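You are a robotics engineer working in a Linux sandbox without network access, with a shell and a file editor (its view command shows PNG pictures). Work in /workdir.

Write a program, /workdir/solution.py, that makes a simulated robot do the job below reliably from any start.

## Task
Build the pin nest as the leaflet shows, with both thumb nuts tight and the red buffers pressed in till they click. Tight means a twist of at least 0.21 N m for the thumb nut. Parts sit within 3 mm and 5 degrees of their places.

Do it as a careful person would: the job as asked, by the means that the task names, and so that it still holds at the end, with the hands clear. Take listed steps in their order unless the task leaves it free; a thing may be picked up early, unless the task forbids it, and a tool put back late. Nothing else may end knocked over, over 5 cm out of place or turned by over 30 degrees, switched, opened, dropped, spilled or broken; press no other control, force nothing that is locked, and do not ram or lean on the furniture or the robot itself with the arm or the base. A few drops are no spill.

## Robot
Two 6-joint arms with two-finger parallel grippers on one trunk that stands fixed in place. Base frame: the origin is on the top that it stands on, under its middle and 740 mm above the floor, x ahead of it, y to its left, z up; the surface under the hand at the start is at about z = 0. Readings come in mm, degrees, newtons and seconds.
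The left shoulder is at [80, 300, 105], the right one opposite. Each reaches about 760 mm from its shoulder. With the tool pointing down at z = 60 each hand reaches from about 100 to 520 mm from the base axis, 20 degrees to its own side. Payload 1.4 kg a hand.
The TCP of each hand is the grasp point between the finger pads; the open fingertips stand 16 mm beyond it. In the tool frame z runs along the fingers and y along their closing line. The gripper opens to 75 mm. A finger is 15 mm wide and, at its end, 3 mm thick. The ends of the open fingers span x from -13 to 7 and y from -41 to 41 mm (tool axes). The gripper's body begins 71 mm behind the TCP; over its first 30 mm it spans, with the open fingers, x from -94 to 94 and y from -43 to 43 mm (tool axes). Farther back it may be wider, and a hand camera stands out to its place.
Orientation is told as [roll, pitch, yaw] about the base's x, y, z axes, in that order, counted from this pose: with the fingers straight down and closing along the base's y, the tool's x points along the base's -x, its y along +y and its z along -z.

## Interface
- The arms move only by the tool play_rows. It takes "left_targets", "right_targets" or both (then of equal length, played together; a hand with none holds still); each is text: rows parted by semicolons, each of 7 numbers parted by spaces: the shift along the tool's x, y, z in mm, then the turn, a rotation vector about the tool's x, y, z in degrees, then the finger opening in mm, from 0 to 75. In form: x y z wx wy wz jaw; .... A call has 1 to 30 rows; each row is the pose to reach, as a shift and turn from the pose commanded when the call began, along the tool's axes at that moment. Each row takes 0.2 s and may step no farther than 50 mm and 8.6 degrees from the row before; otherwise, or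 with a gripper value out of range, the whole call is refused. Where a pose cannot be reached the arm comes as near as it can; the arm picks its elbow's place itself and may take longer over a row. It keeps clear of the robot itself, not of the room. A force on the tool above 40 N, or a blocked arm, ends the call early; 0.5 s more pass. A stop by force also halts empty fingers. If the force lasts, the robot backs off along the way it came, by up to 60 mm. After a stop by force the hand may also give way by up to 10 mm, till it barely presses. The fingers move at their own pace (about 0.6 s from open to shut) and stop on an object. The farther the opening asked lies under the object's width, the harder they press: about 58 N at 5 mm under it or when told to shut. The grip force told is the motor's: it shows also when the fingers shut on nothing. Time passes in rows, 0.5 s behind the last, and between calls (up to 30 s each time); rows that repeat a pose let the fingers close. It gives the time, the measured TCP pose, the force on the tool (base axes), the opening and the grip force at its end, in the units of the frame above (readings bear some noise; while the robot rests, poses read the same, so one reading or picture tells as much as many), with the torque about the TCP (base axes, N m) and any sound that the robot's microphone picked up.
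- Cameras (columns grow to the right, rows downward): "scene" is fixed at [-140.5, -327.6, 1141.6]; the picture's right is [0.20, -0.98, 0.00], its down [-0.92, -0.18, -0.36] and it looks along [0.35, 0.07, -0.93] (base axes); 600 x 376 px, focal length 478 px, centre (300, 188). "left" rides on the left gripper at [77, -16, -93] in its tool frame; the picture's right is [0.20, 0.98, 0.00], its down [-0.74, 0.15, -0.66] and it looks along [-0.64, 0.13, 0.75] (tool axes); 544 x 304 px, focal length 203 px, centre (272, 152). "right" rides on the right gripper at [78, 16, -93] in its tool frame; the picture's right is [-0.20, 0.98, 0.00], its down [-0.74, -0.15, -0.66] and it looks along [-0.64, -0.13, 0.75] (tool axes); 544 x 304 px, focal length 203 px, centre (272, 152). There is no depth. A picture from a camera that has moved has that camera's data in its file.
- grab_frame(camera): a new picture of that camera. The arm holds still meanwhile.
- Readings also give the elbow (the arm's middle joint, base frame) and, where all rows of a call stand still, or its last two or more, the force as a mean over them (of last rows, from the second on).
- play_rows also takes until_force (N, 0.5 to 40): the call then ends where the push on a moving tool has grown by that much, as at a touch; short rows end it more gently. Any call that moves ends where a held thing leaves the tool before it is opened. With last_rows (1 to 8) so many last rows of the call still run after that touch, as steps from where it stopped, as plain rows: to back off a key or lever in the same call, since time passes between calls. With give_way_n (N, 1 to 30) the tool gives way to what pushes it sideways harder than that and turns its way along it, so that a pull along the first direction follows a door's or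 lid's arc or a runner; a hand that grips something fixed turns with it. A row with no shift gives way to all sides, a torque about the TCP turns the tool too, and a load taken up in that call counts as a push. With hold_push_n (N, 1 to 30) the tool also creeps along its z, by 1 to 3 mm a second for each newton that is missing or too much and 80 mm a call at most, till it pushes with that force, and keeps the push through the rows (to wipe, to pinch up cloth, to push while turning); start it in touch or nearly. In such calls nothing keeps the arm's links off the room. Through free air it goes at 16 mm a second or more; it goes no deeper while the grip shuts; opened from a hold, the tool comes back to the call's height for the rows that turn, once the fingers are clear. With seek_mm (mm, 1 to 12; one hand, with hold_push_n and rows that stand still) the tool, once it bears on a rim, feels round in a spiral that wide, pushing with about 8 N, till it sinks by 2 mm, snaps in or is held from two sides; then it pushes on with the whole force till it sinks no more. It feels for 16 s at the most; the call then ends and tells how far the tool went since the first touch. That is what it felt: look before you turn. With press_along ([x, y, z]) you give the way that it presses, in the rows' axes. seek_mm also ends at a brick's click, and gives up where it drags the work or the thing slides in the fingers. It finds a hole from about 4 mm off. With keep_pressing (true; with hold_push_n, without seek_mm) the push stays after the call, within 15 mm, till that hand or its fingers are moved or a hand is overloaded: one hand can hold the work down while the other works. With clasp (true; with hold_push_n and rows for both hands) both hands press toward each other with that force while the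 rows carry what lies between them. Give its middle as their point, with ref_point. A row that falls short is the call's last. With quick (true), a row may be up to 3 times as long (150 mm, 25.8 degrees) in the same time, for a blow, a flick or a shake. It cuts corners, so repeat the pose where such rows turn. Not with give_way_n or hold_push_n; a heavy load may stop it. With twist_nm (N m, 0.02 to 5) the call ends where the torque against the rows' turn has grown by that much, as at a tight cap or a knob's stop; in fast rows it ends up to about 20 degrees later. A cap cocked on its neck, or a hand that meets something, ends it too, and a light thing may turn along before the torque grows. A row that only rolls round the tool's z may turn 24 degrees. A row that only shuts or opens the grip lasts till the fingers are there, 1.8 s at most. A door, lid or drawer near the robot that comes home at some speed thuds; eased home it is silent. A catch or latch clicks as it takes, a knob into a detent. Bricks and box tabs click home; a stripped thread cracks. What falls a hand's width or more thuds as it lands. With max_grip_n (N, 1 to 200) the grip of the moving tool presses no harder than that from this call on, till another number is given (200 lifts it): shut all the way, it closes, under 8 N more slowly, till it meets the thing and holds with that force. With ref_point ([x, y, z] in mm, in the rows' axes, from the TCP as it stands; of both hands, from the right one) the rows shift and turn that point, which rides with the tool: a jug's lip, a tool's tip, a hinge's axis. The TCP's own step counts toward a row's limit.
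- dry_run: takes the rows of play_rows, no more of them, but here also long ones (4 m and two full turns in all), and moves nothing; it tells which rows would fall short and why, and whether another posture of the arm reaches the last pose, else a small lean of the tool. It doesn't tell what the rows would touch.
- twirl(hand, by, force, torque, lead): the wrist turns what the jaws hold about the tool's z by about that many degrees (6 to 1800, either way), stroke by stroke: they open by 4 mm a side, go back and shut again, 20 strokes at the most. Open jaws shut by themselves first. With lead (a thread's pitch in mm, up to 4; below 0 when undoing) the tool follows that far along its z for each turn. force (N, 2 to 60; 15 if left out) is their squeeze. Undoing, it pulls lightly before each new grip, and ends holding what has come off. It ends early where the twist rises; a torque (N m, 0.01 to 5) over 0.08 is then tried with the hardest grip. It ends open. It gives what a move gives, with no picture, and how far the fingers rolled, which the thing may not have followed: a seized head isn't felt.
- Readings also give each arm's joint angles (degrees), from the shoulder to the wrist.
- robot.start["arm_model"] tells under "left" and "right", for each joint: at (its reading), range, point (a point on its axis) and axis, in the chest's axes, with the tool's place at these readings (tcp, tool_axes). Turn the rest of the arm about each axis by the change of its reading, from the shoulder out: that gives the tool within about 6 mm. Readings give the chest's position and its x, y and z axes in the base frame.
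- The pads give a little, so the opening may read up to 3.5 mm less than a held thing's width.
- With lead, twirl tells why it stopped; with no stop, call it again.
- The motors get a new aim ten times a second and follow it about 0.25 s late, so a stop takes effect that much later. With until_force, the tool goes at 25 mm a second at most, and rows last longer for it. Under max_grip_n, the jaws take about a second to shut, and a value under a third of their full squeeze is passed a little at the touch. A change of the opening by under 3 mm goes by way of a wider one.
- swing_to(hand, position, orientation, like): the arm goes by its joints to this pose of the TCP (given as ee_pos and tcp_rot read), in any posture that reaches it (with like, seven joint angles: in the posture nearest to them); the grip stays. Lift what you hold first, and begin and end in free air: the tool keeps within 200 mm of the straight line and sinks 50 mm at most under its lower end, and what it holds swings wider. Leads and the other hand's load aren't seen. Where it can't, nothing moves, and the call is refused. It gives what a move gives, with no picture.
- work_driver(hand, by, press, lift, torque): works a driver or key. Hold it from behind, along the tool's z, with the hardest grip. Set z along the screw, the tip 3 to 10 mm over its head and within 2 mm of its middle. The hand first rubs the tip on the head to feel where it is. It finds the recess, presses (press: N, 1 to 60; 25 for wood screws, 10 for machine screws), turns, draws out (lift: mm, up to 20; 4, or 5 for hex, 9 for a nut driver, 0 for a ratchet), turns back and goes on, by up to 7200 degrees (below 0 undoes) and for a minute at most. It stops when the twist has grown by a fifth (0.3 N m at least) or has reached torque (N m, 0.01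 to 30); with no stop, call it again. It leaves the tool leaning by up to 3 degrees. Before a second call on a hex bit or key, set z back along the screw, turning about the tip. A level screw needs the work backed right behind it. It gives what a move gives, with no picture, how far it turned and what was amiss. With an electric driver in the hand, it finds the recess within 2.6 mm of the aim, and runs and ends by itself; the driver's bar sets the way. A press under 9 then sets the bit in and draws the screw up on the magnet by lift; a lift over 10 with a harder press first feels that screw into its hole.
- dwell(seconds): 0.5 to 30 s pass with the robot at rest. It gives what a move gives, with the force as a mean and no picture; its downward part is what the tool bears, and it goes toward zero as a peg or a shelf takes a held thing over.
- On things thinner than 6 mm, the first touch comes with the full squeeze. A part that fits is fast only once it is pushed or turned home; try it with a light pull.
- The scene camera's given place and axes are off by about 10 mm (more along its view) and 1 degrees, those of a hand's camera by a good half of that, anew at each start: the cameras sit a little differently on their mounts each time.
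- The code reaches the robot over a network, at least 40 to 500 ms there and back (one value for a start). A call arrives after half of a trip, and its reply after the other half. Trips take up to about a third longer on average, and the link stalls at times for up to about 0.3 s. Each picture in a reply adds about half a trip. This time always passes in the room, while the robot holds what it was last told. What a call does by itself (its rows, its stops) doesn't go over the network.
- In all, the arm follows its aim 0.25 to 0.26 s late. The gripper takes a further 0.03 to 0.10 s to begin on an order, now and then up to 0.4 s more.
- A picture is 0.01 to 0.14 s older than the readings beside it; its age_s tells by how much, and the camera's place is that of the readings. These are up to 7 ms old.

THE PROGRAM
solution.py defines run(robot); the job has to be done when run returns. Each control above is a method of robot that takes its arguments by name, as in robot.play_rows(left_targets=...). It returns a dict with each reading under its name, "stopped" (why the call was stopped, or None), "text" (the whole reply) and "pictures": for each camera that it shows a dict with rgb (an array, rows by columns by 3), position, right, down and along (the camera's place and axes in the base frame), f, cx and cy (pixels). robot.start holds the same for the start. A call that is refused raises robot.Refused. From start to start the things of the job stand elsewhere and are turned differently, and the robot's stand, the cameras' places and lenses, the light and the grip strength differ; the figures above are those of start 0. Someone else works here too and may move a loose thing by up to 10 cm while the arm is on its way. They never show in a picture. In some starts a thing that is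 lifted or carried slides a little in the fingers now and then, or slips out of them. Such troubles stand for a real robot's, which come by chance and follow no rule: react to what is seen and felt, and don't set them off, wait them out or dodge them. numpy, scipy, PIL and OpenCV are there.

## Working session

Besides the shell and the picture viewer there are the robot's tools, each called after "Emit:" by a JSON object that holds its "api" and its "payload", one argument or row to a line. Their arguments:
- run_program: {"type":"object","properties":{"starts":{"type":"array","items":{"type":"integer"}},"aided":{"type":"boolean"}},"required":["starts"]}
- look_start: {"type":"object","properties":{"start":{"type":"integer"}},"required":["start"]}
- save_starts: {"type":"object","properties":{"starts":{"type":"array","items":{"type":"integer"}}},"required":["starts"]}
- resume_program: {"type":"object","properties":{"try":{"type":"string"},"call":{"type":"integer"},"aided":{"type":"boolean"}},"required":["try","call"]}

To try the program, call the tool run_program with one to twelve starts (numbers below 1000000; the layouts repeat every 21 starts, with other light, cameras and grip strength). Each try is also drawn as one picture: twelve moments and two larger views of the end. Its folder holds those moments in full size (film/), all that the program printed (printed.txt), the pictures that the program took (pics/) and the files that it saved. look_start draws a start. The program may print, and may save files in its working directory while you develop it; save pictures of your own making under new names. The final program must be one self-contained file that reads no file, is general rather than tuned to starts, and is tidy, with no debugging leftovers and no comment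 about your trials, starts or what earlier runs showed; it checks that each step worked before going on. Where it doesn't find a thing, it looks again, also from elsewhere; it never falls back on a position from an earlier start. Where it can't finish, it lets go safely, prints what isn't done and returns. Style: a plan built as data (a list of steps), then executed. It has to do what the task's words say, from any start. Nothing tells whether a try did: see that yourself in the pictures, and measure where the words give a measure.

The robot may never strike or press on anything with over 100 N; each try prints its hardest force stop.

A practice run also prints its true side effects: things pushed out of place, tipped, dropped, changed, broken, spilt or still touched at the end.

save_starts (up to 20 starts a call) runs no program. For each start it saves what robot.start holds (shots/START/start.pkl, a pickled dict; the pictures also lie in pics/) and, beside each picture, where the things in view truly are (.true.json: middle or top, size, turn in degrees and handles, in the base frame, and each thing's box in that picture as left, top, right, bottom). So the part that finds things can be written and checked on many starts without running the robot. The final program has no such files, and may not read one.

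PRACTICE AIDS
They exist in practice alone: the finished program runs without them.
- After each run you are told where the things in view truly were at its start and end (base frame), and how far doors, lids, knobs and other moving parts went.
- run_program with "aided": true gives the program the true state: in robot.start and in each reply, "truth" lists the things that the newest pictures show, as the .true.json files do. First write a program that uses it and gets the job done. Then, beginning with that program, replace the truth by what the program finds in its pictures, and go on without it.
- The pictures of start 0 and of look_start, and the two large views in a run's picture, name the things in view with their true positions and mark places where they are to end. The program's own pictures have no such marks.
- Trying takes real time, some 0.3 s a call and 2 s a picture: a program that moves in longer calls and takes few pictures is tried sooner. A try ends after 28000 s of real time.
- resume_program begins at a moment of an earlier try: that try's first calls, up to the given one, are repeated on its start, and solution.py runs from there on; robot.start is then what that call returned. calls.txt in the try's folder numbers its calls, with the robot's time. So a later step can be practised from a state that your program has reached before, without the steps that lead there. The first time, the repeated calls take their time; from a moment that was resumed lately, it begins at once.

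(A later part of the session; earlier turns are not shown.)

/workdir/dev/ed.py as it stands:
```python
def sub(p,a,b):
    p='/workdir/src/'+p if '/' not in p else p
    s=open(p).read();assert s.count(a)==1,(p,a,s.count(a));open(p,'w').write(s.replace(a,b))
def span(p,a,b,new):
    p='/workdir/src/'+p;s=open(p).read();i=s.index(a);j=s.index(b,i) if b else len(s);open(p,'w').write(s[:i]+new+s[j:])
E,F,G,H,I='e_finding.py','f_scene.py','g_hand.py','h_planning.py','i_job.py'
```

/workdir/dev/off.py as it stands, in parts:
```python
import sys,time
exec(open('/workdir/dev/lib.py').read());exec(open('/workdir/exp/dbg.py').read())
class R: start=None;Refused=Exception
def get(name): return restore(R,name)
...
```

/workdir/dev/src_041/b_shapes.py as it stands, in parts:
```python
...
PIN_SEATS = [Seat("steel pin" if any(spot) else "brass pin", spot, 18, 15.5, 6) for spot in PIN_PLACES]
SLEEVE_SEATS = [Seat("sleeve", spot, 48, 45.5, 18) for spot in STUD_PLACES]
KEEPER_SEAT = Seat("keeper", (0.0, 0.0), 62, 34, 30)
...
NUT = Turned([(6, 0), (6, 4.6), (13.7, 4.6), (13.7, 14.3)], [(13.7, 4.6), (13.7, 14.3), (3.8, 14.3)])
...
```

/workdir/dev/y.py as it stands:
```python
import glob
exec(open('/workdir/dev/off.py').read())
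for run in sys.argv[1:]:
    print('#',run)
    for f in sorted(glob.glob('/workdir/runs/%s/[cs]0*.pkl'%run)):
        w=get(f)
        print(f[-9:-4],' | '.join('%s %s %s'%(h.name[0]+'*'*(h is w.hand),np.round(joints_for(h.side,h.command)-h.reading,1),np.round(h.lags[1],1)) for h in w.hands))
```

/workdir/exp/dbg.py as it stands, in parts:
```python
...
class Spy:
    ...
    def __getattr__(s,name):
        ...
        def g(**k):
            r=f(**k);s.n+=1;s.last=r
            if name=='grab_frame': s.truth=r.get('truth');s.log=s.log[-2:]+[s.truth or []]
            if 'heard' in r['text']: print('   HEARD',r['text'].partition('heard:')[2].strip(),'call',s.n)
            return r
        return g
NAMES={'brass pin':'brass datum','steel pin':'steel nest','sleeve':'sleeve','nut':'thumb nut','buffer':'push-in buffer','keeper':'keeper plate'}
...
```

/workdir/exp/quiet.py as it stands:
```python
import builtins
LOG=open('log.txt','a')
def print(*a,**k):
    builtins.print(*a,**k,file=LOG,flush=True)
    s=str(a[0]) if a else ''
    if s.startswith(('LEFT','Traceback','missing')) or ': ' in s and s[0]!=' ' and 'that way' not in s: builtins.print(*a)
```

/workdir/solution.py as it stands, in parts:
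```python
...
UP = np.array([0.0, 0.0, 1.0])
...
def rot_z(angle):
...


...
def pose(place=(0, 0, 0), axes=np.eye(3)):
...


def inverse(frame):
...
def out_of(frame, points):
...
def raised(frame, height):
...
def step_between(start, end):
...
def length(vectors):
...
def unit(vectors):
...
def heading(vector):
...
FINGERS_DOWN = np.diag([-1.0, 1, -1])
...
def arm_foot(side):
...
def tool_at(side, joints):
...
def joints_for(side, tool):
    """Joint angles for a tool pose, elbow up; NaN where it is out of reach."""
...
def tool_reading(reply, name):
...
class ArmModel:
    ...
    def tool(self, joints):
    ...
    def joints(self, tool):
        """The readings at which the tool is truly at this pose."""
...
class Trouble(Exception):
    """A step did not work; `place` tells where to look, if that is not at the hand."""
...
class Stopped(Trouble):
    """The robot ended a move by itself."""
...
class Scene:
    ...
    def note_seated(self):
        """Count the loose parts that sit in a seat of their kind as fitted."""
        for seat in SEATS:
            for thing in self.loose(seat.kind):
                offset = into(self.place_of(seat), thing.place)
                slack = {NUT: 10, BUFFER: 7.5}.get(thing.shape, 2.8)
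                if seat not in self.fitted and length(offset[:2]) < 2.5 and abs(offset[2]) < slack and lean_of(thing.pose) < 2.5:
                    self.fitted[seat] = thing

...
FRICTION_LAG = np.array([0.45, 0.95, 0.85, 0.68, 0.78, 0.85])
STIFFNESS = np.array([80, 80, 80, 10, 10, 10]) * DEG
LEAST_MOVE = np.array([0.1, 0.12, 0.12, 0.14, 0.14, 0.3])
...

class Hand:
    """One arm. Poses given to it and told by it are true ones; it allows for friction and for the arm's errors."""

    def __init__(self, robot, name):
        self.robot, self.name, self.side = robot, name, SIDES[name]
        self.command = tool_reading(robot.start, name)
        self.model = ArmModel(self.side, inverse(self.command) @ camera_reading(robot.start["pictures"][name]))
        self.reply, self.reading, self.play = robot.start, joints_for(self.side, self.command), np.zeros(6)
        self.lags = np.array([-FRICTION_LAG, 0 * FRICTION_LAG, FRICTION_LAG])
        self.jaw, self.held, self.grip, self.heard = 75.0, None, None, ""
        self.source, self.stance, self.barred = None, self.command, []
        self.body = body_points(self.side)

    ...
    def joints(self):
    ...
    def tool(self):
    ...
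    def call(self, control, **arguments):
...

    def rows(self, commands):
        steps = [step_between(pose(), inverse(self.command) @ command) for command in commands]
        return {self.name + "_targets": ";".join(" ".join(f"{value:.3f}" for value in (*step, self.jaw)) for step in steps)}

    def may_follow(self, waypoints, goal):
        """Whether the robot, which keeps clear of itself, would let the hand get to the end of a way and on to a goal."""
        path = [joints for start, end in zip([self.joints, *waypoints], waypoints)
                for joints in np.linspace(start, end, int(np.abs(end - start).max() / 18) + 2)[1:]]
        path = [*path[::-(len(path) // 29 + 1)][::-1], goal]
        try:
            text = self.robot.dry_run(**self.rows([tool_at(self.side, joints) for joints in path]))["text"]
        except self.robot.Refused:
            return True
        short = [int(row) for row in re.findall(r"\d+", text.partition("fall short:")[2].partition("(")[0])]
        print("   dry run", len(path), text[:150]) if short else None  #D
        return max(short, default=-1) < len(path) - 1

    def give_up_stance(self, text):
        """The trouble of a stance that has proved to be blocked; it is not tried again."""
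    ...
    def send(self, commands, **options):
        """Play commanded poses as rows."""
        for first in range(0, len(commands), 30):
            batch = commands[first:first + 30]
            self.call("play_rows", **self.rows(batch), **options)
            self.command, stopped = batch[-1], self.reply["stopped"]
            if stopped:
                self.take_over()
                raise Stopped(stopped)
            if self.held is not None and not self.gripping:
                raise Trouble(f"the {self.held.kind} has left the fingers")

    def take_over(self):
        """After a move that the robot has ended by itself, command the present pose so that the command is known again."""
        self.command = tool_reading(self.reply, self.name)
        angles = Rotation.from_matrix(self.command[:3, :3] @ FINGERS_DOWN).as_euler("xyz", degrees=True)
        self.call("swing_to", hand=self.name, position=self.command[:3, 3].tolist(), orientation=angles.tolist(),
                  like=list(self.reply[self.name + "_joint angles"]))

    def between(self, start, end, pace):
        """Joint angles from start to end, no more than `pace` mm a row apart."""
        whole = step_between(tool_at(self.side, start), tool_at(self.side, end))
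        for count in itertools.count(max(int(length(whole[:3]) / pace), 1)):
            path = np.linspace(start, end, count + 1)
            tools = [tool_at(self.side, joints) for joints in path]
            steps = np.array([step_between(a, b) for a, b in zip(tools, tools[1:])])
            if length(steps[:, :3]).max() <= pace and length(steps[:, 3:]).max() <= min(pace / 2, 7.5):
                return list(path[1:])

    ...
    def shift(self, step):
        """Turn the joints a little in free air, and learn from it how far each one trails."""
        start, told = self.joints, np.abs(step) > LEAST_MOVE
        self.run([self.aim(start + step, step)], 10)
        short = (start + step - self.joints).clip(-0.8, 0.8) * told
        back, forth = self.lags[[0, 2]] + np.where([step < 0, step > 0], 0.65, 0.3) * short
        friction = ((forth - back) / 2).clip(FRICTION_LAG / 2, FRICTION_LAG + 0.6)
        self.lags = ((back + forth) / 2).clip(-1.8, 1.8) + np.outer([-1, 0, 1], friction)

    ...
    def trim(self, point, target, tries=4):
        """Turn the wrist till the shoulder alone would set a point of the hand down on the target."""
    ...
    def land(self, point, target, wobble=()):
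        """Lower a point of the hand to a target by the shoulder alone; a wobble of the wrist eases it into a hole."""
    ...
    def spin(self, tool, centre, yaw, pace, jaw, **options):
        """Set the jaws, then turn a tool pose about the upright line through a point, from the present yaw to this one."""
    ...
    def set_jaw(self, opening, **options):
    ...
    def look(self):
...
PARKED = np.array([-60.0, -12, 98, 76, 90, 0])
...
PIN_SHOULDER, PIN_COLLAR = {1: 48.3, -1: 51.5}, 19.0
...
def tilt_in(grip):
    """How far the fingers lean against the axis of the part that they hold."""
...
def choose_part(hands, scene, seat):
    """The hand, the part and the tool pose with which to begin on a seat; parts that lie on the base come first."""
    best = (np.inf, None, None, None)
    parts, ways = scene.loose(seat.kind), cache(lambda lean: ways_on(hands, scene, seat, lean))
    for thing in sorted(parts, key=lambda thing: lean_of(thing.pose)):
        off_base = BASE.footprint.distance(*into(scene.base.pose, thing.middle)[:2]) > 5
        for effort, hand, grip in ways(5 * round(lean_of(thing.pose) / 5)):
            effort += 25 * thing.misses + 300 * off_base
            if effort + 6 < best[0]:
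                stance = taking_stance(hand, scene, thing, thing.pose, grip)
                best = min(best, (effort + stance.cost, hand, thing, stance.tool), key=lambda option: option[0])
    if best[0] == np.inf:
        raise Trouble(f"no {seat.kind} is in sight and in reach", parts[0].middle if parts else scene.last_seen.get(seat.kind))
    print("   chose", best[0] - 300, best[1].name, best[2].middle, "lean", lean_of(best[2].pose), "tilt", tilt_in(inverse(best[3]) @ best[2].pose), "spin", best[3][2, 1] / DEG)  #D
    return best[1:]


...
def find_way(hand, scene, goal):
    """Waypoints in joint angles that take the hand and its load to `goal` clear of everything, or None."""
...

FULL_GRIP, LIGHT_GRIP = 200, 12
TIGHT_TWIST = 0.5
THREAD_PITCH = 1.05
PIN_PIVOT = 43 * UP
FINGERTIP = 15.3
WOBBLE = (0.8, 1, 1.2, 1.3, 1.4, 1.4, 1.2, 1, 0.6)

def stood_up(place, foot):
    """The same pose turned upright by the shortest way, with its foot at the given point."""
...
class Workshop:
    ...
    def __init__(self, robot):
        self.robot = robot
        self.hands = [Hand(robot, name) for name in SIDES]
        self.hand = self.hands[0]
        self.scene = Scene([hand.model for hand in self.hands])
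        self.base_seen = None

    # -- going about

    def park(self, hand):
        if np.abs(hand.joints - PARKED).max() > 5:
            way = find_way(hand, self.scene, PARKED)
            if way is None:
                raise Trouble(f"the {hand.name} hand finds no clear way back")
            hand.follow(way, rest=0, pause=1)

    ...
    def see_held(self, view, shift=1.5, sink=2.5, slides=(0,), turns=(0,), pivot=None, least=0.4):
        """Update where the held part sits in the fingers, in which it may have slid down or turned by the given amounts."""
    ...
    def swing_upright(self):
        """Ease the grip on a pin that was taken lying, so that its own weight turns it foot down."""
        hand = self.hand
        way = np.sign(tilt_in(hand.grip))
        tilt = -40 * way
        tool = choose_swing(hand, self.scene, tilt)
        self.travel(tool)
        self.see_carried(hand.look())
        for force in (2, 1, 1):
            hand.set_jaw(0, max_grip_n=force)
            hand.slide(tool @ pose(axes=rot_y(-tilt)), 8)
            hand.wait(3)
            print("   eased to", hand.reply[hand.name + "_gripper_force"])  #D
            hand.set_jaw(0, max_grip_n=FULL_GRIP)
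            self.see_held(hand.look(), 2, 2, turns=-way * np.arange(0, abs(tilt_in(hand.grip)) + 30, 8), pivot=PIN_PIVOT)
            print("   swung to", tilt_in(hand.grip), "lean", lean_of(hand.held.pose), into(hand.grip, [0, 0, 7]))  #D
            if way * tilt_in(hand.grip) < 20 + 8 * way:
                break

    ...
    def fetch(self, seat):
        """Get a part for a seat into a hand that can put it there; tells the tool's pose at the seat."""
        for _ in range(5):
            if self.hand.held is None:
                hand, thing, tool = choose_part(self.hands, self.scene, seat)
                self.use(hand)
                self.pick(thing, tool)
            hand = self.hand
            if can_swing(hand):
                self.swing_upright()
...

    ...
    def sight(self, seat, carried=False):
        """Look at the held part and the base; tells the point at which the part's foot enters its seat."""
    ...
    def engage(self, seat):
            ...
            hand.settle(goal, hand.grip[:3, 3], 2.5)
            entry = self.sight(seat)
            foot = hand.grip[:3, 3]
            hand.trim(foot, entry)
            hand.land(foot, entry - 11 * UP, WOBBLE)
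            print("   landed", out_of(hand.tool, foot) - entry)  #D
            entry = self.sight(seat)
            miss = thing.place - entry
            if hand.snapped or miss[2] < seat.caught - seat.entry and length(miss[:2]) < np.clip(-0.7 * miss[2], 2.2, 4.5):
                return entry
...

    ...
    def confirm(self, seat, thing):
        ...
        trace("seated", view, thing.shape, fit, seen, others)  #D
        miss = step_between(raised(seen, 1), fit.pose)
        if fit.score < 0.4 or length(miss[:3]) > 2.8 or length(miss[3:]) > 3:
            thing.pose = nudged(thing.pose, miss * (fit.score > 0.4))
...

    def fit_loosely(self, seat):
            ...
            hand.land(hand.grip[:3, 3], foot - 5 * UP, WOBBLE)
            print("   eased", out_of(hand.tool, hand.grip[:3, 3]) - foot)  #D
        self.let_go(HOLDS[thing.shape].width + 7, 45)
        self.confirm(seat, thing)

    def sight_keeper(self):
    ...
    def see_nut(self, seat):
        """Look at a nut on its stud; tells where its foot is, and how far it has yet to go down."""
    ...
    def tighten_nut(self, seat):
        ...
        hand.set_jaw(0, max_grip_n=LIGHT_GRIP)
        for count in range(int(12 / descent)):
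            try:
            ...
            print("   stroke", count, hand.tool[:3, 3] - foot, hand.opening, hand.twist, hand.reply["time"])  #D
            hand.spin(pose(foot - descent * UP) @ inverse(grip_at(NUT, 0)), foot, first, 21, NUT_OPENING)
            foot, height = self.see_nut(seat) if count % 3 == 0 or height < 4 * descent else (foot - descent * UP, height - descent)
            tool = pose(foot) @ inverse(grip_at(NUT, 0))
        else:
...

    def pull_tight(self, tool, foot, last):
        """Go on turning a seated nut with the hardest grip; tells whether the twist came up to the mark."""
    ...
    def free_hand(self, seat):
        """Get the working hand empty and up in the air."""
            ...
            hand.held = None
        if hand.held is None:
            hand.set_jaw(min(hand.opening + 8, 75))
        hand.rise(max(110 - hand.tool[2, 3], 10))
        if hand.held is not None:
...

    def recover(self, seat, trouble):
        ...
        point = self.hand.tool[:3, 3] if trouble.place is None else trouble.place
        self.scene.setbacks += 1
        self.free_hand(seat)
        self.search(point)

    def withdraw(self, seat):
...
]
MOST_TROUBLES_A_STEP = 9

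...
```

```bash
cd /workdir; cat > dev/p42.py <<'E'
exec(open('/workdir/dev/ed.py').read())
# ---- hand
sub(G,'''class Hand:
    """One arm.''','''def unwound(steps):
    """The same steps, with rotation vectors that go on past half a turn instead of flipping."""
    for before, step in zip(steps, steps[1:]):
        step[3:] = min(step[3:], step[3:] - 360 * unit(step[3:]), key=lambda turn: length(turn - before[3:]))
    return steps


class Hand:
    """One arm.''')
sub(G,'''        self.lags = np.array([-FRICTION_LAG, 0 * FRICTION_LAG, FRICTION_LAG])
        self.jaw, self.held, self.grip, self.heard = 75.0, None, None, ""
''','''        self.jaw, self.held, self.grip, self.heard, self.lags = 75.0, None, None, "", USUAL_LAGS
''')
sub(G,'''STIFFNESS =''','''USUAL_LAGS = np.outer([-1, 0, 1], FRICTION_LAG)
STIFFNESS =''')
span(G,'    def rows(self, commands):','    def may_follow','''    def steps_to(self, commands):
        return [step_between(pose(), inverse(self.command) @ command) for command in commands]

    def rows(self, steps):
        return {self.name + "_targets": ";".join(" ".join(f"{value:.3f}" for value in (*step, self.jaw)) for step in steps)}

''')
sub(G,'''self.robot.dry_run(**self.rows([tool_at(self.side, joints) for joints in path]))["text"]''','''self.robot.dry_run(**self.rows(unwound(self.steps_to([tool_at(self.side, joints) for joints in path]))))["text"]''')
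sub(G,'''self.call("play_rows", **self.rows(batch), **options)''','''self.call("play_rows", **self.rows(self.steps_to(batch)), **options)''')
sub(G,'''                raise Stopped(stopped)
''','''                raise Stopped(stopped)
            if "out of reach" in self.reply["text"]:
                miss = step_between(tool_reading(self.reply, self.name), self.command)
                if length(miss[:3]) > 30 or length(miss[3:]) > 12:
                    raise self.give_up_stance(f"the {self.name} hand cannot reach so far")
                self.take_over()
''')
span(G,'    def take_over(self):','    def between','''    def take_over(self):
        """After a move that the robot has ended or cut short, command the present pose so that the command is known again."""
        self.command = tool_reading(self.reply, self.name)
        angles = Rotation.from_matrix(self.command[:3, :3] @ FINGERS_DOWN).as_euler("xyz", degrees=True)
        with suppress(Trouble):
            self.call("swing_to", hand=self.name, position=self.command[:3, 3].tolist(), orientation=angles.tolist(),
                      like=list(self.reply[self.name + "_joint angles"]))

    def check_command(self):
        """Take over afresh if the arm, in free air, rests farther from its command than friction explains."""
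        if not np.abs(joints_for(self.side, self.command) - self.reading).max() < 2.4:
            print("   resync", self.name, joints_for(self.side, self.command) - self.reading)  #D
            self.lags = USUAL_LAGS
            self.take_over()

''')
sub(G,'''        short = (start + step - self.joints).clip(-0.8, 0.8) * told
''','''        short = start + step - self.joints
        short = short.clip(-0.8, 0.8) * told * (np.abs(short).max() < 2.5)
''')
# ---- job
sub(I,'''        hand = self.hand
        way = find_way(hand, self.scene, hand.model.joints(raised(tool, rise)))
        if way is None or not hand.may_follow(way, hand.model.joints(tool)):
''','''        hand = self.hand
        hand.check_command()
        way = find_way(hand, self.scene, hand.model.joints(raised(tool, rise)))
        nearer = pose(3 * unit((arm_foot(hand.side) - tool[:3, 3]) * [1, 1, 0])) @ tool
        if way is None or not hand.may_follow(way, hand.model.joints(nearer)):
''')
sub(I,'''            way = find_way(hand, self.scene, PARKED)
''','''            hand.check_command()
            way = find_way(hand, self.scene, PARKED)
''')
sub(I,'''FULL_GRIP, LIGHT_GRIP = 200, 12
TIGHT_TWIST = 0.5
THREAD_PITCH = 1.05
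PIN_PIVOT = 43 * UP
''','''FULL_GRIP, LIGHT_GRIP = 200, 16
SEATING_TWIST, TIGHT_TWIST = 0.12, 0.5
THREAD_PITCH, LAST_THREADS = 1.05, 2.8
''')
sub(I,'''WOBBLE = (0.8''','''AIMS = ((0, 0), (0.8, 0), (1.2, 1.3), (1.2, -1.3), (-0.8, 1), (-0.8, -1))
WOBBLE = (0.8''')
sub(I,'''            self.see_held(hand.look(), 2, 2, turns=-way * np.arange(0, abs(tilt_in(hand.grip)) + 30, 8), pivot=PIN_PIVOT)
''','''            turns = -way * np.arange(0, abs(tilt_in(hand.grip)) + 30, 8)
            self.see_held(hand.look(), 2, 2, turns=turns, pivot=(2.5 * way, 0, PIN_SHOULDER[1] - 1.5))
''')
sub(I,'''        for _ in range(5):
            goal = stood_up(thing.pose, entry + 5 * UP)''','''        for attempt, aim in enumerate(AIMS):
            goal = stood_up(thing.pose, entry + 5 * UP)''')
sub(I,'''            entry = self.sight(seat)
            foot = hand.grip[:3, 3]
            hand.trim(foot, entry)
            hand.land(foot, entry - 11 * UP, WOBBLE)
''','''            entry = self.sight(seat)
            foot, target = hand.grip[:3, 3], entry + rot_z(heading(entry - arm_foot(hand.side))) @ (*aim, 0)
            hand.trim(foot, target)
            hand.land(foot, target - 11 * UP, WOBBLE)
''')
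sub(I,'''            miss = thing.place - entry
            if hand.snapped or miss[2] < seat.caught - seat.entry and length''','''            miss, caught = thing.place - entry, seat.caught - seat.entry + 0.4 * attempt * (thing.shape is NUT)
            if hand.snapped or miss[2] < caught and length''')
sub(I,'''        miss = step_between(raised(seen, 1), fit.pose)
        if fit.score < 0.4 or length(miss[:3]) > 2.8 or length(miss[3:]) > 3:''','''        miss = step_between(raised(seen, 2), fit.pose)
        if fit.score < 0.4 or length(miss[:3] * [1, 1, 0.65]) > 2.8 or length(miss[3:]) > 3:''')
sub(I,'''            print("   eased", out_of(hand.tool, hand.grip[:3, 3]) - foot)  #D
''','''            print("   eased", out_of(hand.tool, hand.grip[:3, 3]) - foot)  #D
        if out_of(hand.tool, hand.grip[:3, 3])[2] > foot[2] + 10:
            raise Trouble(f"the {thing.kind} does not go down")
''')
span(I,'''        for count in range(int(12 / descent)):''','''            hand.spin(pose(foot - descent * UP)''','''        heights = []
        for count in range(int(14 / descent)):
            heights.append(height)
            feeling = {"twist_nm": SEATING_TWIST} if height < LAST_THREADS else {}
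            seated = feeling and len(heights) > 3 and heights[-4] - height < descent
            try:
                hand.spin(tool, foot, first - 6 if seated else last, 18 if count else 8, 0, **feeling)
            except Stopped:
                print("   stopped")  #D
                seated = self.see_nut(seat)[1] < LAST_THREADS
            if seated and hand.opening > 22:
                if self.pull_tight(tool, foot, last):
                    break
                heights.clear()
            print("   stroke", count, hand.tool[:3, 3] - foot, hand.opening, hand.twist, hand.reply["time"])  #D
''')
sub(I,'''if count % 3 == 0 or height < 4 * descent else''','''if count % 3 == 0 or height < LAST_THREADS + 1 else''')
sub(I,'''        self.scene.setbacks += 1
        self.free_hand(seat)
''','''        self.scene.setbacks += 1
        self.hand.lags = USUAL_LAGS
        self.free_hand(seat)
''')
sub(I,'''        if hand.held is None:
            hand.set_jaw(min(hand.opening + 8, 75))
''','''        hand.check_command()
        if hand.held is None:
            hand.set_jaw(min(hand.opening + 8, 75))
''')
sub(I,'MOST_TROUBLES_A_STEP = 9','MOST_TROUBLES_A_STEP = 20')
sub(H,'''    if best[0] == np.inf:
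''','''    if best[0] == np.inf:
        for hand in hands:
            hand.barred.clear()
''')
sub(F,'''.get(thing.shape, 2.8)''','''.get(thing.shape, 6)''')
sub('b_shapes.py','48, 45.5, 18)','48, 42, 18)')
s=open('/workdir/exp/dbg.py').read()
sub('/workdir/exp/dbg.py','''            return r
''','''            if name!='dry_run' and 'out of reach' in r['text']: print('   SHORT',r['text'].partition('out of reach')[2].split('\\n')[0][36:],'call',s.n)
            return r
''')
E
python3 dev/p42.py && python3 build.py exp/dbg.py exp/quiet.py exp/e6.py && python3 -c "import ast;ast.parse(open('solution.py').read())"; python3 dev/y.py 041_start134 | head -30; grep -n "swung to" runs/04*/log.txt | head -20
```

```text
# 041_start134
c0078 l* [-0.1 -1.2 -0.6  0.2  0.   0. ] [-0.  -0.  -0.  -0.2  0.   0. ] | r [-0.6 -0.7  0.4 -0.6 -1.   1.1] [0. 0. 0. 0. 0. 0.]
c0102 l* [ 0.1 -1.3 -0.5  0.4  0.   0.2] [-0.  -0.  -0.  -0.2  0.2  0. ] | r [-0.6 -0.7  0.4 -0.6 -1.   1.1] [0. 0. 0. 0. 0. 0.]
c0125 l* [ 0.  -0.9 -1.1  0.4  0.  -0. ] [-0.1  0.1 -0.2 -0.1 -0.  -0.1] | r [-0.6 -0.7  0.4 -0.6 -1.   1.1] [0. 0. 0. 0. 0. 0.]
c0149 l* [-0.2 -0.9 -1.2  0.4  0.  -0.1] [-0.1  0.2 -0.2 -0.2  0.  -0.1] | r [-0.6 -0.7  0.4 -0.6 -1.   1.1] [0. 0. 0. 0. 0. 0.]
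c0187 l* [ 0.  -0.5 -1.2  0.3  0.2  0.1] [-0.1  0.2 -0.2  0.   0.1 -0.1] | r [-0.6 -0.7  0.4 -0.6 -1.   1.1] [0. 0. 0. 0. 0. 0.]
c0212 l* [ 0.1 -0.5 -1.3  0.7  0.1  0. ] [ 0.   0.2 -0.2 -0.  -0.   0. ] | r [-0.6 -0.7  0.4 -0.6 -1.   1.1] [0. 0. 0. 0. 0. 0.]
c0225 l* [ 0.1  0.2 -0.5 -0.4  0.5 -0.7] [ 0.   0.2 -0.2 -0.  -0.   0. ] | r [-0.6 -0.7  0.4 -0.6 -1.   1.1] [0. 0. 0. 0. 0. 0.]
c0250 l* [ 1.  -1.5 -0.4 -0.6 -0.2  1.5] [ 0.   0.2 -0.2  0.1 -0.2  0. ] | r [-0.6 -0.7  0.4 -0.6 -1.   1.1] [0. 0. 0. 0. 0. 0.]
c0275 l* [ 0.2 -1.  -1.   0.4 -0.1  0.1] [-0.   0.2 -0.2 -0.1 -0.1 -0. ] | r [-0.6 -0.7  0.4 -0.6 -1.   1.1] [0. 0. 0. 0. 0. 0.]
c0297 l* [ 0.1 -1.1 -0.6  0.2 -0.1  0.2] [-0.   0.2 -0.3 -0.1  0.  -0. ] | r [-0.6 -0.7  0.4 -0.6 -1.   1.1] [0. 0. 0. 0. 0. 0.]
c0321 l* [ 0.3 -1.  -0.8  0.6 -0.4  0.4] [-0.   0.1 -0.3 -0.2 -0.2 -0. ] | r [-0.6 -0.7  0.4 -0.6 -1.   1.1] [0. 0. 0. 0. 0. 0.]
c0341 l* [ 0.1  2.1  0.4 -0.6 -0.2  0.6] [-0.   0.1 -0.3 -0.  -0.1 -0. ] | r [-0.6 -0.7  0.4 -0.6 -1.   1.1] [0. 0. 0. 0. 0. 0.]
c0400 l* [ 0.  -1.2 -1.   0.6 -0.1  0. ] [-0.   0.1 -0.3 -0.  -0.1 -0. ] | r [-0.6 -0.7  0.4 -0.6 -1.   1.1] [0. 0. 0. 0. 0. 0.]
c0417 l* [ 0.2  1.7  1.2 -1.   0.   0.6] [-0.   0.1 -0.3  0.1 -0.2 -0. ] | r [-0.6 -0.7  0.4 -0.6 -1.   1.1] [0. 0. 0. 0. 0. 0.]
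c0468 l* [-0.  -1.  -0.8  0.4 -0.2 -0. ] [-0.   0.1 -0.3  0.1 -0.2 -0. ] | r [-0.6 -0.7  0.4 -0.6 -1.   1.1] [0. 0. 0. 0. 0. 0.]
c0493 l* [0.2 1.2 0.  0.3 0.2 0.3] [-0.   0.1 -0.3 -0.1 -0.  -0. ] | r [-0.6 -0.7  0.4 -0.6 -1.   1.1] [0. 0. 0. 0. 0. 0.]
c0496 l* [ 0.2 -1.4 -0.4  0.3 -0.   0.3] [-0.   0.1 -0.3 -0.1 -0.  -0. ] | r [-0.6 -0.7  0.4 -0.6 -1.   1.1] [0. 0. 0. 0. 0. 0.]
c0517 l* [0.5 0.4 0.2 0.6 0.1 0.3] [-0.   0.1 -0.3 -0.1 -0.2 -0. ] | r [-0.6 -0.7  0.4 -0.6 -1.   1.1] [0. 0. 0. 0. 0. 0.]
c0522 l* [ 0.3 -1.1 -0.6  0.5 -0.2  0.3] [-0.   0.1 -0.3 -0.1 -0.2 -0. ] | r [-0.6 -0.7  0.4 -0.6 -1.   1.1] [0. 0. 0. 0. 0. 0.]
34/s0 l [-0.3 -0.7  0.6 -0.7 -0.9  1.3] [0. 0. 0. 0. 0. 0.] | r* [-0.6 -0.7  0.4 -0.6 -1.   1.1] [0. 0. 0. 0. 0. 0.]
runs/041_start130/log.txt:238:   swung to -25.42322558854613 lean 14.548267570133682 [ 7.5   0.16 41.08]
runs/041_start130/log.txt:275:   swung to -9.85981003073712 lean 29.963533204902546 [ 6.95 -0.66 45.66]
runs/041_start136/log.txt:39:   swung to 16.51458575427294 lean 56.08431988017432 [ 5.54 -0.24 46.81]
runs/041_start136/log.txt:294:   swung to -3.284503065366191 lean 36.19220096388535 [ 6.   -0.24 49.53]
runs/041_start138/log.txt:170:   swung to 88.52239064001198 lean 128.00644628692936 [-1.71 -0.4  44.51]
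runs/041_start138/log.txt:173:   swung to 81.68642084741896 lean 121.63599425913465 [-1.94 -0.34 44.52]
runs/041_start138/log.txt:176:   swung to 74.81896706153144 lean 114.32646827268594 [-2.82 -0.52 44.51]
runs/041_start138/log.txt:196:   swung to 27.7679946316362 lean 67.34054223388281 [ 3.57 -0.57 49.09]
runs/041_start148/log.txt:53:   swung to -32.36125974101196 lean 7.581177133671156 [ 2.99 -1.91 39.11]
runs/041_start148/log.txt:173:   swung to -11.32594781628346 lean 28.1276599779181 [ 3.78  0.78 43.98]
runs/041_start148/log.txt:368:   swung to 21.829333941642894 lean 61.96994536260473 [ 4.77 -0.23 49.6 ]
runs/041_start148/log.txt:403:   swung to 121.44490795612111 lean 161.32805954764234 [ 0.99 -0.25 48.  ]
runs/041_start148/log.txt:406:   swung to 121.1848638387048 lean 161.03671572735928 [ 1.17 -0.29 48.02]
runs/041_start148/log.txt:409:   swung to 121.37981672987671 lean 161.55514346463133 [ 1.11 -0.25 48.05]
runs/041_start148/log.txt:428:   swung to 68.12795744470459 lean 108.03167859790736 [ 1.83 -0.41 47.32]
runs/041_start148/log.txt:431:   swung to 51.768388035745595 lean 91.70548597578795 [ 1.87 -0.47 46.66]
runs/041_start148/log.txt:434:   swung to 48.08803271959682 lean 88.03073348939779 [ 1.83 -0.51 46.5 ]
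runs/041_start149/log.txt:208:   swung to -10.44810384241914 lean 50.958856761569265 [-6.56 -0.44 49.83]
runs/041_start149/log.txt:239:   swung to -25.798275726711715 lean 13.868799575070947 [ 4.17  1.51 37.59]
```

Emit:
{"api": "run_program", "payload": {
  "starts": [154,156,158,160,163,164],
  "aided": true
}}

```text
start 154: the program ran to its end; ended at 1500 s after 725 calls; force stops 0; side effects: none; picture: runs/043_start154/film.png
truly, at the start (base frame, mm): brass datum pin middle [143.0, 88.0, 35.0], turned 128.0 degrees; steel nest pin middle [162.0, 162.0, 35.0], turned -90.0 degrees; steel nest pin middle [482.0, 76.0, 35.0], turned 55.0 degrees; steel nest pin middle [89.0, -57.0, 35.0], turned 46.0 degrees; steel nest pin middle [185.0, -284.0, 35.0], turned 62.0 degrees; steel nest pin middle [415.0, -63.0, 35.0], turned 172.0 degrees; steel nest pin middle [330.0, -62.0, 22.0], turned -175.0 degrees; keeper plate middle [395.0, -461.0, 20.0], turned -93.0 degrees; spacer sleeve middle [233.0, -417.0, 6.0], turned 83.0 degrees; spacer sleeve middle [423.0, -206.0, 6.0], turned -79.0 degrees; thumb nut middle [121.0, -147.0, 8.0], turned -178.0 degrees; thumb nut middle [197.0, -623.0, 8.0], turned -125.0 degrees; push-in buffer middle [301.0, -365.0, 15.0], turned -158.0 degrees; white light module middle [350.0, 315.0, 15.0], turned -90.0 degrees; red light module middle [350.0, 265.0, 15.0], turned -90.0 degrees; module holder middle [300.0, 290.0, 5.0], turned -90.0 degrees
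truly, at the end (base frame, mm): brass datum pin middle [310.0, -200.0, 41.0], turned 113.0 degrees; steel nest pin middle [274.0, -221.0, 41.0], turned -100.0 degrees; steel nest pin middle [310.0, -242.0, 41.0], turned 9.0 degrees; steel nest pin middle [310.0, -158.0, 41.0], turned 74.0 degrees; steel nest pin middle [346.0, -221.0, 41.0], turned 32.0 degrees; steel nest pin middle [346.0, -179.0, 41.0], turned 105.0 degrees; steel nest pin middle [274.0, -179.0, 41.0], turned -74.0 degrees; keeper plate middle [310.0, -201.0, 34.0], turned 90.0 degrees; thumb nut middle [310.0, -105.0, 46.0], turned 113.0 degrees; push-in buffer middle [263.0, -106.0, 23.0], turned 12.0 degrees; thumb nut middle [310.0, -295.0, 45.0], turned 145.0 degrees; push-in buffer middle [263.0, -294.0, 23.0], turned -145.0 degrees; buffer holder middle [245.0, -535.0, 8.0], turned -90.0 degrees; ring light housing middle [240.0, 430.0, 14.0], turned -90.0 degrees; red light module middle [250.0, 315.0, 15.0], turned -90.0 degrees; red light module middle [300.0, 315.0, 15.0], turned -90.0 degrees
missing {}
steel pin 2 in its hole: stopped in row 9 (right hand): the held thing left the tool; the commanded pose is now the measured one
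steel pin 3 in its hole: stopped in row 9 (right hand): the held thing left the tool; the commanded pose is now the measured one
steel pin 6 in its hole: the hand does not get to the steel pin
steel pin 6 in its hole: stopped in row 10 (right hand): the held thing left the tool; the commanded pose is now the measured one
LEFT [] real 2223

start 156: the program ran to its end; ended at 967 s after 541 calls; force stops 0; side effects: none; picture: runs/043_start156/film.png
truly, at the start (base frame, mm): brass datum pin middle [178.0, 168.0, 35.0], turned 39.0 degrees; steel nest pin middle [103.0, -103.0, 35.0], turned -73.0 degrees; steel nest pin middle [141.0, -182.0, 35.0], turned -2.0 degrees; steel nest pin middle [434.0, 16.0, 35.0], turned -60.0 degrees; steel nest pin middle [164.0, -89.0, 35.0], turned -166.0 degrees; steel nest pin middle [420.0, -97.0, 35.0], turned -66.0 degrees; keeper plate middle [392.0, -458.0, 20.0], turned -91.0 degrees; spacer sleeve middle [411.0, -301.0, 6.0], turned 163.0 degrees; spacer sleeve middle [420.0, -341.0, 6.0], turned -82.0 degrees; thumb nut middle [68.0, -550.0, 8.0], turned -46.0 degrees; push-in buffer middle [453.0, -166.0, 15.0], turned 174.0 degrees; thumb nut middle [294.0, -472.0, 8.0], turned 119.0 degrees; white light module middle [350.0, 315.0, 15.0], turned -90.0 degrees; red light module middle [350.0, 265.0, 15.0], turned -90.0 degrees; red light module middle [300.0, 315.0, 15.0], turned -90.0 degrees; white light module middle [300.0, 265.0, 15.0], turned -90.0 degrees
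truly, at the end (base frame, mm): brass datum pin middle [310.0, -200.0, 41.0], turned -8.0 degrees; steel nest pin middle [346.0, -179.0, 41.0], turned -104.0 degrees; steel nest pin middle [346.0, -221.0, 41.0], turned -78.0 degrees; steel nest pin middle [274.0, -220.0, 41.0], turned -122.0 degrees; steel nest pin middle [274.0, -179.0, 41.0], turned 169.0 degrees; steel nest pin middle [310.0, -159.0, 41.0], turned -118.0 degrees; steel nest pin middle [310.0, -241.0, 41.0], turned -127.0 degrees; keeper plate middle [310.0, -200.0, 34.0], turned -90.0 degrees; spacer sleeve middle [310.0, -105.0, 24.0], turned -128.0 degrees; thumb nut middle [310.0, -295.0, 45.0], turned 137.0 degrees; push-in buffer middle [263.0, -106.0, 23.0], turned -112.0 degrees; thumb nut middle [310.0, -105.0, 46.0], turned -36.0 degrees; push-in buffer middle [263.0, -294.0, 23.0], turned -62.0 degrees; buffer holder middle [245.0, -535.0, 8.0], turned -90.0 degrees; plate rest middle [393.0, -458.0, 8.0], turned -91.0 degrees; module holder middle [300.0, 290.0, 5.0], turned -90.0 degrees
missing {}
steel pin 1 in its hole: stopped in row 8 (right hand): the held thing left the tool; the commanded pose is now the measured one
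LEFT [] real 1707

start 158: the program ran to its end; ended at 1226 s after 604 calls; force stops 0; side effects: none; picture: runs/043_start158/film.png
truly, at the start (base frame, mm): steel nest pin middle [117.0, 171.0, 35.0], turned 169.0 degrees; steel nest pin middle [252.0, 390.0, 35.0], turned -128.0 degrees; steel nest pin middle [145.0, 94.0, 35.0], turned -165.0 degrees; steel nest pin middle [479.0, 349.0, 35.0], turned 15.0 degrees; steel nest pin middle [119.0, 400.0, 35.0], turned -63.0 degrees; steel nest pin middle [436.0, 118.0, 35.0], turned -116.0 degrees; keeper plate middle [406.0, -284.0, 20.0], turned -86.0 degrees; spacer sleeve middle [202.0, -7.0, 6.0], turned -155.0 degrees; spacer sleeve middle [187.0, -147.0, 6.0], turned 58.0 degrees; thumb nut middle [191.0, -252.0, 8.0], turned -37.0 degrees; push-in buffer middle [110.0, -3.0, 15.0], turned -44.0 degrees; thumb nut middle [269.0, -178.0, 8.0], turned -174.0 degrees; push-in buffer middle [92.0, -112.0, 15.0], turned -63.0 degrees; plate rest middle [406.0, -284.0, 8.0], turned -86.0 degrees; pin holder middle [300.0, 260.0, 9.0], turned -90.0 degrees; buffer holder middle [245.0, -335.0, 8.0], turned -90.0 degrees
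truly, at the end (base frame, mm): brass datum pin middle [310.0, 0.0, 41.0], turned 9.0 degrees; steel nest pin middle [274.0, -21.0, 41.0], turned 93.0 degrees; steel nest pin middle [346.0, 20.0, 41.0], turned -175.0 degrees; steel nest pin middle [310.0, 41.0, 41.0], turned 179.0 degrees; steel nest pin middle [310.0, -42.0, 41.0], turned -60.0 degrees; steel nest pin middle [274.0, 21.0, 41.0], turned 133.0 degrees; steel nest pin middle [346.0, -21.0, 41.0], turned -147.0 degrees; keeper plate middle [310.0, 0.0, 34.0], turned 90.0 degrees; thumb nut middle [310.0, -95.0, 45.0], turned 77.0 degrees; push-in buffer middle [263.0, 94.0, 23.0], turned -75.0 degrees; thumb nut middle [310.0, 95.0, 46.0], turned 14.0 degrees; push-in buffer middle [263.0, -94.0, 23.0], turned -151.0 degrees; red light module middle [250.0, 465.0, 15.0], turned -90.0 degrees; white light module middle [300.0, 465.0, 15.0], turned -90.0 degrees; ring light housing middle [240.0, 630.0, 14.0], turned -90.0 degrees; module holder middle [300.0, 490.0, 5.0], turned -90.0 degrees
missing {}
steel pin 6 in its hole: something is in the way to the steel pin
thumb nut 2 on its stud: the hand does not get to the nut
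LEFT [] real 2024

start 160: the program ran to its end; ended at 1005 s after 570 calls; force stops 0; side effects: none; picture: runs/043_start160/film.png
truly, at the start (base frame, mm): brass datum pin middle [437.0, 304.0, 35.0], turned 97.0 degrees; steel nest pin middle [97.0, 143.0, 35.0], turned 145.0 degrees; steel nest pin middle [424.0, 92.0, 35.0], turned -2.0 degrees; steel nest pin middle [117.0, 464.0, 35.0], turned -67.0 degrees; steel nest pin middle [204.0, 200.0, 35.0], turned -156.0 degrees; steel nest pin middle [438.0, 234.0, 35.0], turned -54.0 degrees; steel nest pin middle [128.0, 527.0, 35.0], turned 99.0 degrees; keeper plate middle [403.0, -195.0, 20.0], turned -82.0 degrees; spacer sleeve middle [446.0, -34.0, 6.0], turned -91.0 degrees; spacer sleeve middle [368.0, -371.0, 6.0], turned 69.0 degrees; thumb nut middle [448.0, 33.0, 8.0], turned -48.0 degrees; push-in buffer middle [121.0, -123.0, 15.0], turned 76.0 degrees; thumb nut middle [121.0, 39.0, 8.0], turned -29.0 degrees; push-in buffer middle [203.0, -55.0, 15.0], turned -75.0 degrees; plate rest middle [403.0, -195.0, 8.0], turned -82.0 degrees; pin holder middle [300.0, 360.0, 9.0], turned -90.0 degrees
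truly, at the end (base frame, mm): brass datum pin middle [310.0, 100.0, 41.0], turned 53.0 degrees; steel nest pin middle [274.0, 79.0, 41.0], turned 86.0 degrees; steel nest pin middle [274.0, 121.0, 41.0], turned -16.0 degrees; steel nest pin middle [346.0, 121.0, 41.0], turned -142.0 degrees; steel nest pin middle [310.0, 59.0, 41.0], turned 130.0 degrees; steel nest pin middle [346.0, 79.0, 41.0], turned -98.0 degrees; steel nest pin middle [310.0, 141.0, 41.0], turned -66.0 degrees; keeper plate middle [310.0, 100.0, 34.0], turned -90.0 degrees; thumb nut middle [310.0, 195.0, 46.0], turned 138.0 degrees; push-in buffer middle [263.0, 194.0, 23.0], turned 162.0 degrees; thumb nut middle [310.0, 5.0, 45.0], turned 39.0 degrees; push-in buffer middle [263.0, 6.0, 23.0], turned -135.0 degrees; red light module middle [250.0, 565.0, 15.0], turned -90.0 degrees; green cap box middle [180.0, -640.0, 22.0], turned -85.0 degrees; red light module middle [250.0, 615.0, 15.0], turned -90.0 degrees; white light module middle [300.0, 565.0, 15.0], turned -90.0 degrees
missing {}
buffer 2 in its hole: the buffer does not find its place
LEFT [] real 1821

start 163: the program ran to its end; ended at 1061 s after 576 calls; force stops 0; side effects: none; picture: runs/043_start163/film.png
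truly, at the start (base frame, mm): brass datum pin middle [102.0, 24.0, 35.0], turned 104.0 degrees; steel nest pin middle [441.0, 91.0, 35.0], turned -100.0 degrees; steel nest pin middle [126.0, 210.0, 35.0], turned -50.0 degrees; steel nest pin middle [166.0, 20.0, 35.0], turned -60.0 degrees; steel nest pin middle [426.0, 255.0, 35.0], turned 145.0 degrees; steel nest pin middle [300.0, 329.0, 35.0], turned -12.0 degrees; steel nest pin middle [440.0, 191.0, 16.0], turned 80.0 degrees; keeper plate middle [399.0, -312.0, 20.0], turned -85.0 degrees; spacer sleeve middle [204.0, -253.0, 6.0], turned 21.0 degrees; spacer sleeve middle [133.0, -120.0, 6.0], turned 61.0 degrees; thumb nut middle [446.0, -95.0, 8.0], turned -89.0 degrees; push-in buffer middle [276.0, -200.0, 15.0], turned 177.0 degrees; thumb nut middle [439.0, -150.0, 8.0], turned 90.0 degrees; plate rest middle [399.0, -312.0, 8.0], turned -85.0 degrees; red light module middle [350.0, 415.0, 15.0], turned -90.0 degrees; pin holder middle [300.0, 210.0, 9.0], turned -90.0 degrees
truly, at the end (base frame, mm): brass datum pin middle [310.0, -50.0, 41.0], turned 89.0 degrees; steel nest pin middle [346.0, -29.0, 41.0], turned -72.0 degrees; steel nest pin middle [274.0, -29.0, 41.0], turned 159.0 degrees; steel nest pin middle [310.0, -8.0, 41.0], turned -75.0 degrees; steel nest pin middle [346.0, -71.0, 41.0], turned 86.0 degrees; steel nest pin middle [310.0, -91.0, 41.0], turned -103.0 degrees; steel nest pin middle [274.0, -71.0, 41.0], turned -31.0 degrees; keeper plate middle [311.0, -50.0, 34.0], turned 90.0 degrees; thumb nut middle [310.0, 45.0, 46.0], turned -22.0 degrees; push-in buffer middle [263.0, 44.0, 23.0], turned -97.0 degrees; thumb nut middle [310.0, -145.0, 45.0], turned 164.0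 degrees; push-in buffer middle [263.0, -144.0, 23.0], turned 149.0 degrees; buffer holder middle [245.0, -385.0, 8.0], turned -90.0 degrees; module holder middle [300.0, 440.0, 5.0], turned -90.0 degrees; white light module middle [300.0, 415.0, 15.0], turned -90.0 degrees; red light module middle [350.0, 415.0, 15.0], turned -90.0 degrees
missing {}
buffer 2 clicked home: the buffer has not clicked
LEFT [] real 1863

start 164: the program ran to its end; ended at 1085 s after 559 calls; force stops 0; side effects: none; picture: runs/043_start164/film.png
truly, at the start (base frame, mm): brass datum pin middle [350.0, 200.0, 35.0], turned 126.0 degrees; steel nest pin middle [441.0, -11.0, 35.0], turned 118.0 degrees; steel nest pin middle [191.0, -294.0, 35.0], turned 100.0 degrees; steel nest pin middle [70.0, -95.0, 35.0], turned 111.0 degrees; steel nest pin middle [130.0, -108.0, 35.0], turned 9.0 degrees; steel nest pin middle [432.0, 87.0, 35.0], turned -138.0 degrees; steel nest pin middle [149.0, 10.0, 35.0], turned 93.0 degrees; keeper plate middle [384.0, -442.0, 20.0], turned -88.0 degrees; spacer sleeve middle [208.0, -368.0, 6.0], turned 174.0 degrees; spacer sleeve middle [459.0, -231.0, 6.0], turned 1.0 degrees; thumb nut middle [167.0, -422.0, 8.0], turned -52.0 degrees; push-in buffer middle [407.0, -282.0, 15.0], turned -173.0 degrees; thumb nut middle [149.0, -189.0, 8.0], turned -131.0 degrees; push-in buffer middle [215.0, -469.0, 15.0], turned 13.0 degrees; white light module middle [350.0, 315.0, 15.0], turned -90.0 degrees; red light module middle [350.0, 265.0, 15.0], turned -90.0 degrees
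truly, at the end (base frame, mm): brass datum pin middle [310.0, -200.0, 41.0], turned 82.0 degrees; steel nest pin middle [274.0, -221.0, 41.0], turned 101.0 degrees; steel nest pin middle [346.0, -221.0, 41.0], turned 85.0 degrees; steel nest pin middle [346.0, -179.0, 41.0], turned -82.0 degrees; steel nest pin middle [274.0, -179.0, 41.0], turned -4.0 degrees; steel nest pin middle [310.0, -241.0, 41.0], turned -133.0 degrees; steel nest pin middle [310.0, -159.0, 41.0], turned 48.0 degrees; keeper plate middle [310.0, -200.0, 34.0], turned -90.0 degrees; spacer sleeve middle [310.0, -295.0, 24.0], turned -168.0 degrees; spacer sleeve middle [310.0, -105.0, 24.0], turned 32.0 degrees; thumb nut middle [310.0, -105.0, 46.0], turned 17.0 degrees; push-in buffer middle [263.0, -106.0, 23.0], turned -99.0 degrees; thumb nut middle [310.0, -295.0, 45.0], turned 125.0 degrees; push-in buffer middle [263.0, -294.0, 23.0], turned 58.0 degrees; buffer holder middle [245.0, -535.0, 8.0], turned -90.0 degrees; plate rest middle [384.0, -442.0, 8.0], turned -88.0 degrees
missing {}
brass pin in the middle hole: stopped in row 5 (left hand): the held thing left the tool; the commanded pose is now the measured one
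steel pin 1 in its hole: the steel pin is not where it was
LEFT [] real 1808
```

```bash
cd /workdir; grep -E "SHORT|resync|dry run" runs/043*/log.txt | cut -c1-220; for r in runs/043*; do echo $r; grep -E "nut height|stopped$|twist" $r/log.txt | awk '{ if($1=="nut") printf "%s ",$3; else if ($1=="twist") printf "[%s %.2f %s] ",$2,$3,$4; else printf "STOP "} END {print ""}'; done
```

```text
runs/043_start154/log.txt:   resync right [-0.21  0.62 -0.06 -0.05 -3.54 -0.76]
runs/043_start156/log.txt:   resync right [-0.14  1.24 -2.59  1.47 -1.43 -2.04]
runs/043_start158/log.txt:   SHORT row 4 (row 4: the arm would meet the robot's body; short by 12.0 mm and 0.0 degrees) call 208
runs/043_start158/log.txt:   SHORT row 7 (row 7: the arm would meet the robot's body; short by 1.0 mm and 7.0 degrees) call 218
runs/043_start158/log.txt:   dry run 6 left hand would fall short: row 3, 4, 5 (row 3: the arm would meet the robot's body; short by 4.0 mm and 19.0 degrees; no clear posture reaches the la
runs/043_start158/log.txt:   dry run 3 left hand would fall short: row 3 (row 3: the arm would meet the robot's body; short by 28.0 mm and 0.0 degrees; no clear posture reaches the last pos
runs/043_start158/log.txt:   dry run 2 left hand would fall short: row 2 (row 2: the arm would meet the robot's body; short by 28.0 mm and 0.0 degrees; no clear posture reaches the last pos
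runs/043_start163/log.txt:   dry run 10 right hand would fall short: row 10 (row 10: the arm would meet the robot's body; short by 18.0 mm and 0.0 degrees; no clear posture reaches the last 
runs/043_start163/log.txt:   resync left [-0.1   0.6  -1.43  2.33 -2.97 -0.44]
runs/043_start164/log.txt:   SHORT row 3 (row 3: the arm would meet the robot's body; short by 3.0 mm and 1.0 degrees) call 143
runs/043_start164/log.txt:   SHORT row 2 (row 2: the arm would meet the robot's body; short by 6.0 mm and 2.0 degrees) call 145
runs/043_start164/log.txt:   resync right [-0.47  0.64 -1.24  2.45 -3.05 -0.57]
runs/043_start154
6.95 8.52 6.77 4.73 3.17 1.99 1.95 1.45 STOP 1.23 [16 0.30 2.32] [13 0.34 2.42] [9 0.42 2.75] [6 0.49 3.2] [2 0.60 3.5] 6.75 7.37 5.06 3.12 2.76 2.19 1.97 1.22 0.53 -0.01 STOP 0.33 [77 0.28 2.25] [74 0.32 2.65] [70 0.36 2.09] [67 0.37 2.33] [63 0.41 2.33] [60 0.45 3.22] [56 0.48 2.98] [53 0.48 3.22] [49 0.59 3.85] 
runs/043_start156
8.72 8.16 6.66 5.3 3.43 2.59 2.34 1.88 STOP 0.72 [-28 0.39 3.1] [-31 0.47 3.23] [-35 0.52 3.72] 8.2 7.46 5.64 4.16 2.81 1.94 1.86 0.85 STOP 1.07 [-77 0.30 2.34] [-81 0.35 2.84] [-84 0.34 2.72] [-88 0.45 2.68] [-91 0.44 3.5] [-95 0.52 3.41] 
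runs/043_start158
8.52 8.54 6.17 4.26 3.24 2.65 2.03 STOP 0.15 [-94 0.34 2.68] [-97 0.40 1.99] [-101 0.49 2.48] 1.34 STOP 1.06 [74 0.46 3.66] [71 0.58 3.88] 8.08 7.14 5.79 3.74 3.22 2.69 2.09 1.51 1.1 STOP 0.91 [-35 0.25 -2.62] [-39 0.32 -2.48] [-42 0.34 -2.72] [-46 0.43 -3.05] [-49 0.42 -3.11] [-53 0.49 -3.18] [-56 0.52 -3.15] 
runs/043_start160
8.16 8.08 6.67 5.04 3.19 2.8 1.95 1.61 STOP 1.85 [71 0.18 -1.87] [68 0.19 -1.63] [64 0.22 -1.35] [61 0.28 -1.61] [57 0.30 -2.24] [54 0.33 -2.25] [50 0.37 -2.71] [47 0.44 -2.89] [43 0.49 -3.08] [40 0.56 -3.79] 8.18 7.44 6.05 4.1 2.83 2.11 1.77 1.14 STOP 1.33 [-47 0.33 -2.68] [-51 0.34 -2.41] [-54 0.36 -2.14] [-58 0.41 -3.12] [-61 0.45 -2.97] [-65 0.48 -3.31] [-68 0.52 -3.31] 
runs/043_start163
8.15 7.05 5.47 3.85 2.39 2.22 1.44 STOP -0.38 [-58 0.30 2.67] [-61 0.34 3.05] [-65 0.45 3.14] [-68 0.50 3.23] [-72 0.55 4.24] 7.96 6.89 5.18 3.32 2.87 2.27 1.57 1.11 0.77 STOP 0.4 [20 0.28 2.13] [16 0.30 2.23] [13 0.34 2.46] [9 0.38 2.64] [6 0.43 2.9] [2 0.46 3.04] [-1 0.50 3.29] [-5 0.52 3.68] 
runs/043_start164
8.67 8.32 6.39 4.93 2.65 1.97 1.59 STOP 1.74 [23 0.36 2.57] [20 0.40 2.69] [16 0.47 3.01] [13 0.56 3.58] 8.47 7.2 5.67 3.98 2.47 1.84 1.4 0.99 STOP 1.08 [70 0.26 2.25] [67 0.35 2.05] [63 0.36 2.61] [60 0.38 2.51] [56 0.43 3.05] [53 0.49 3.14] [49 0.52 3.18] 
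```

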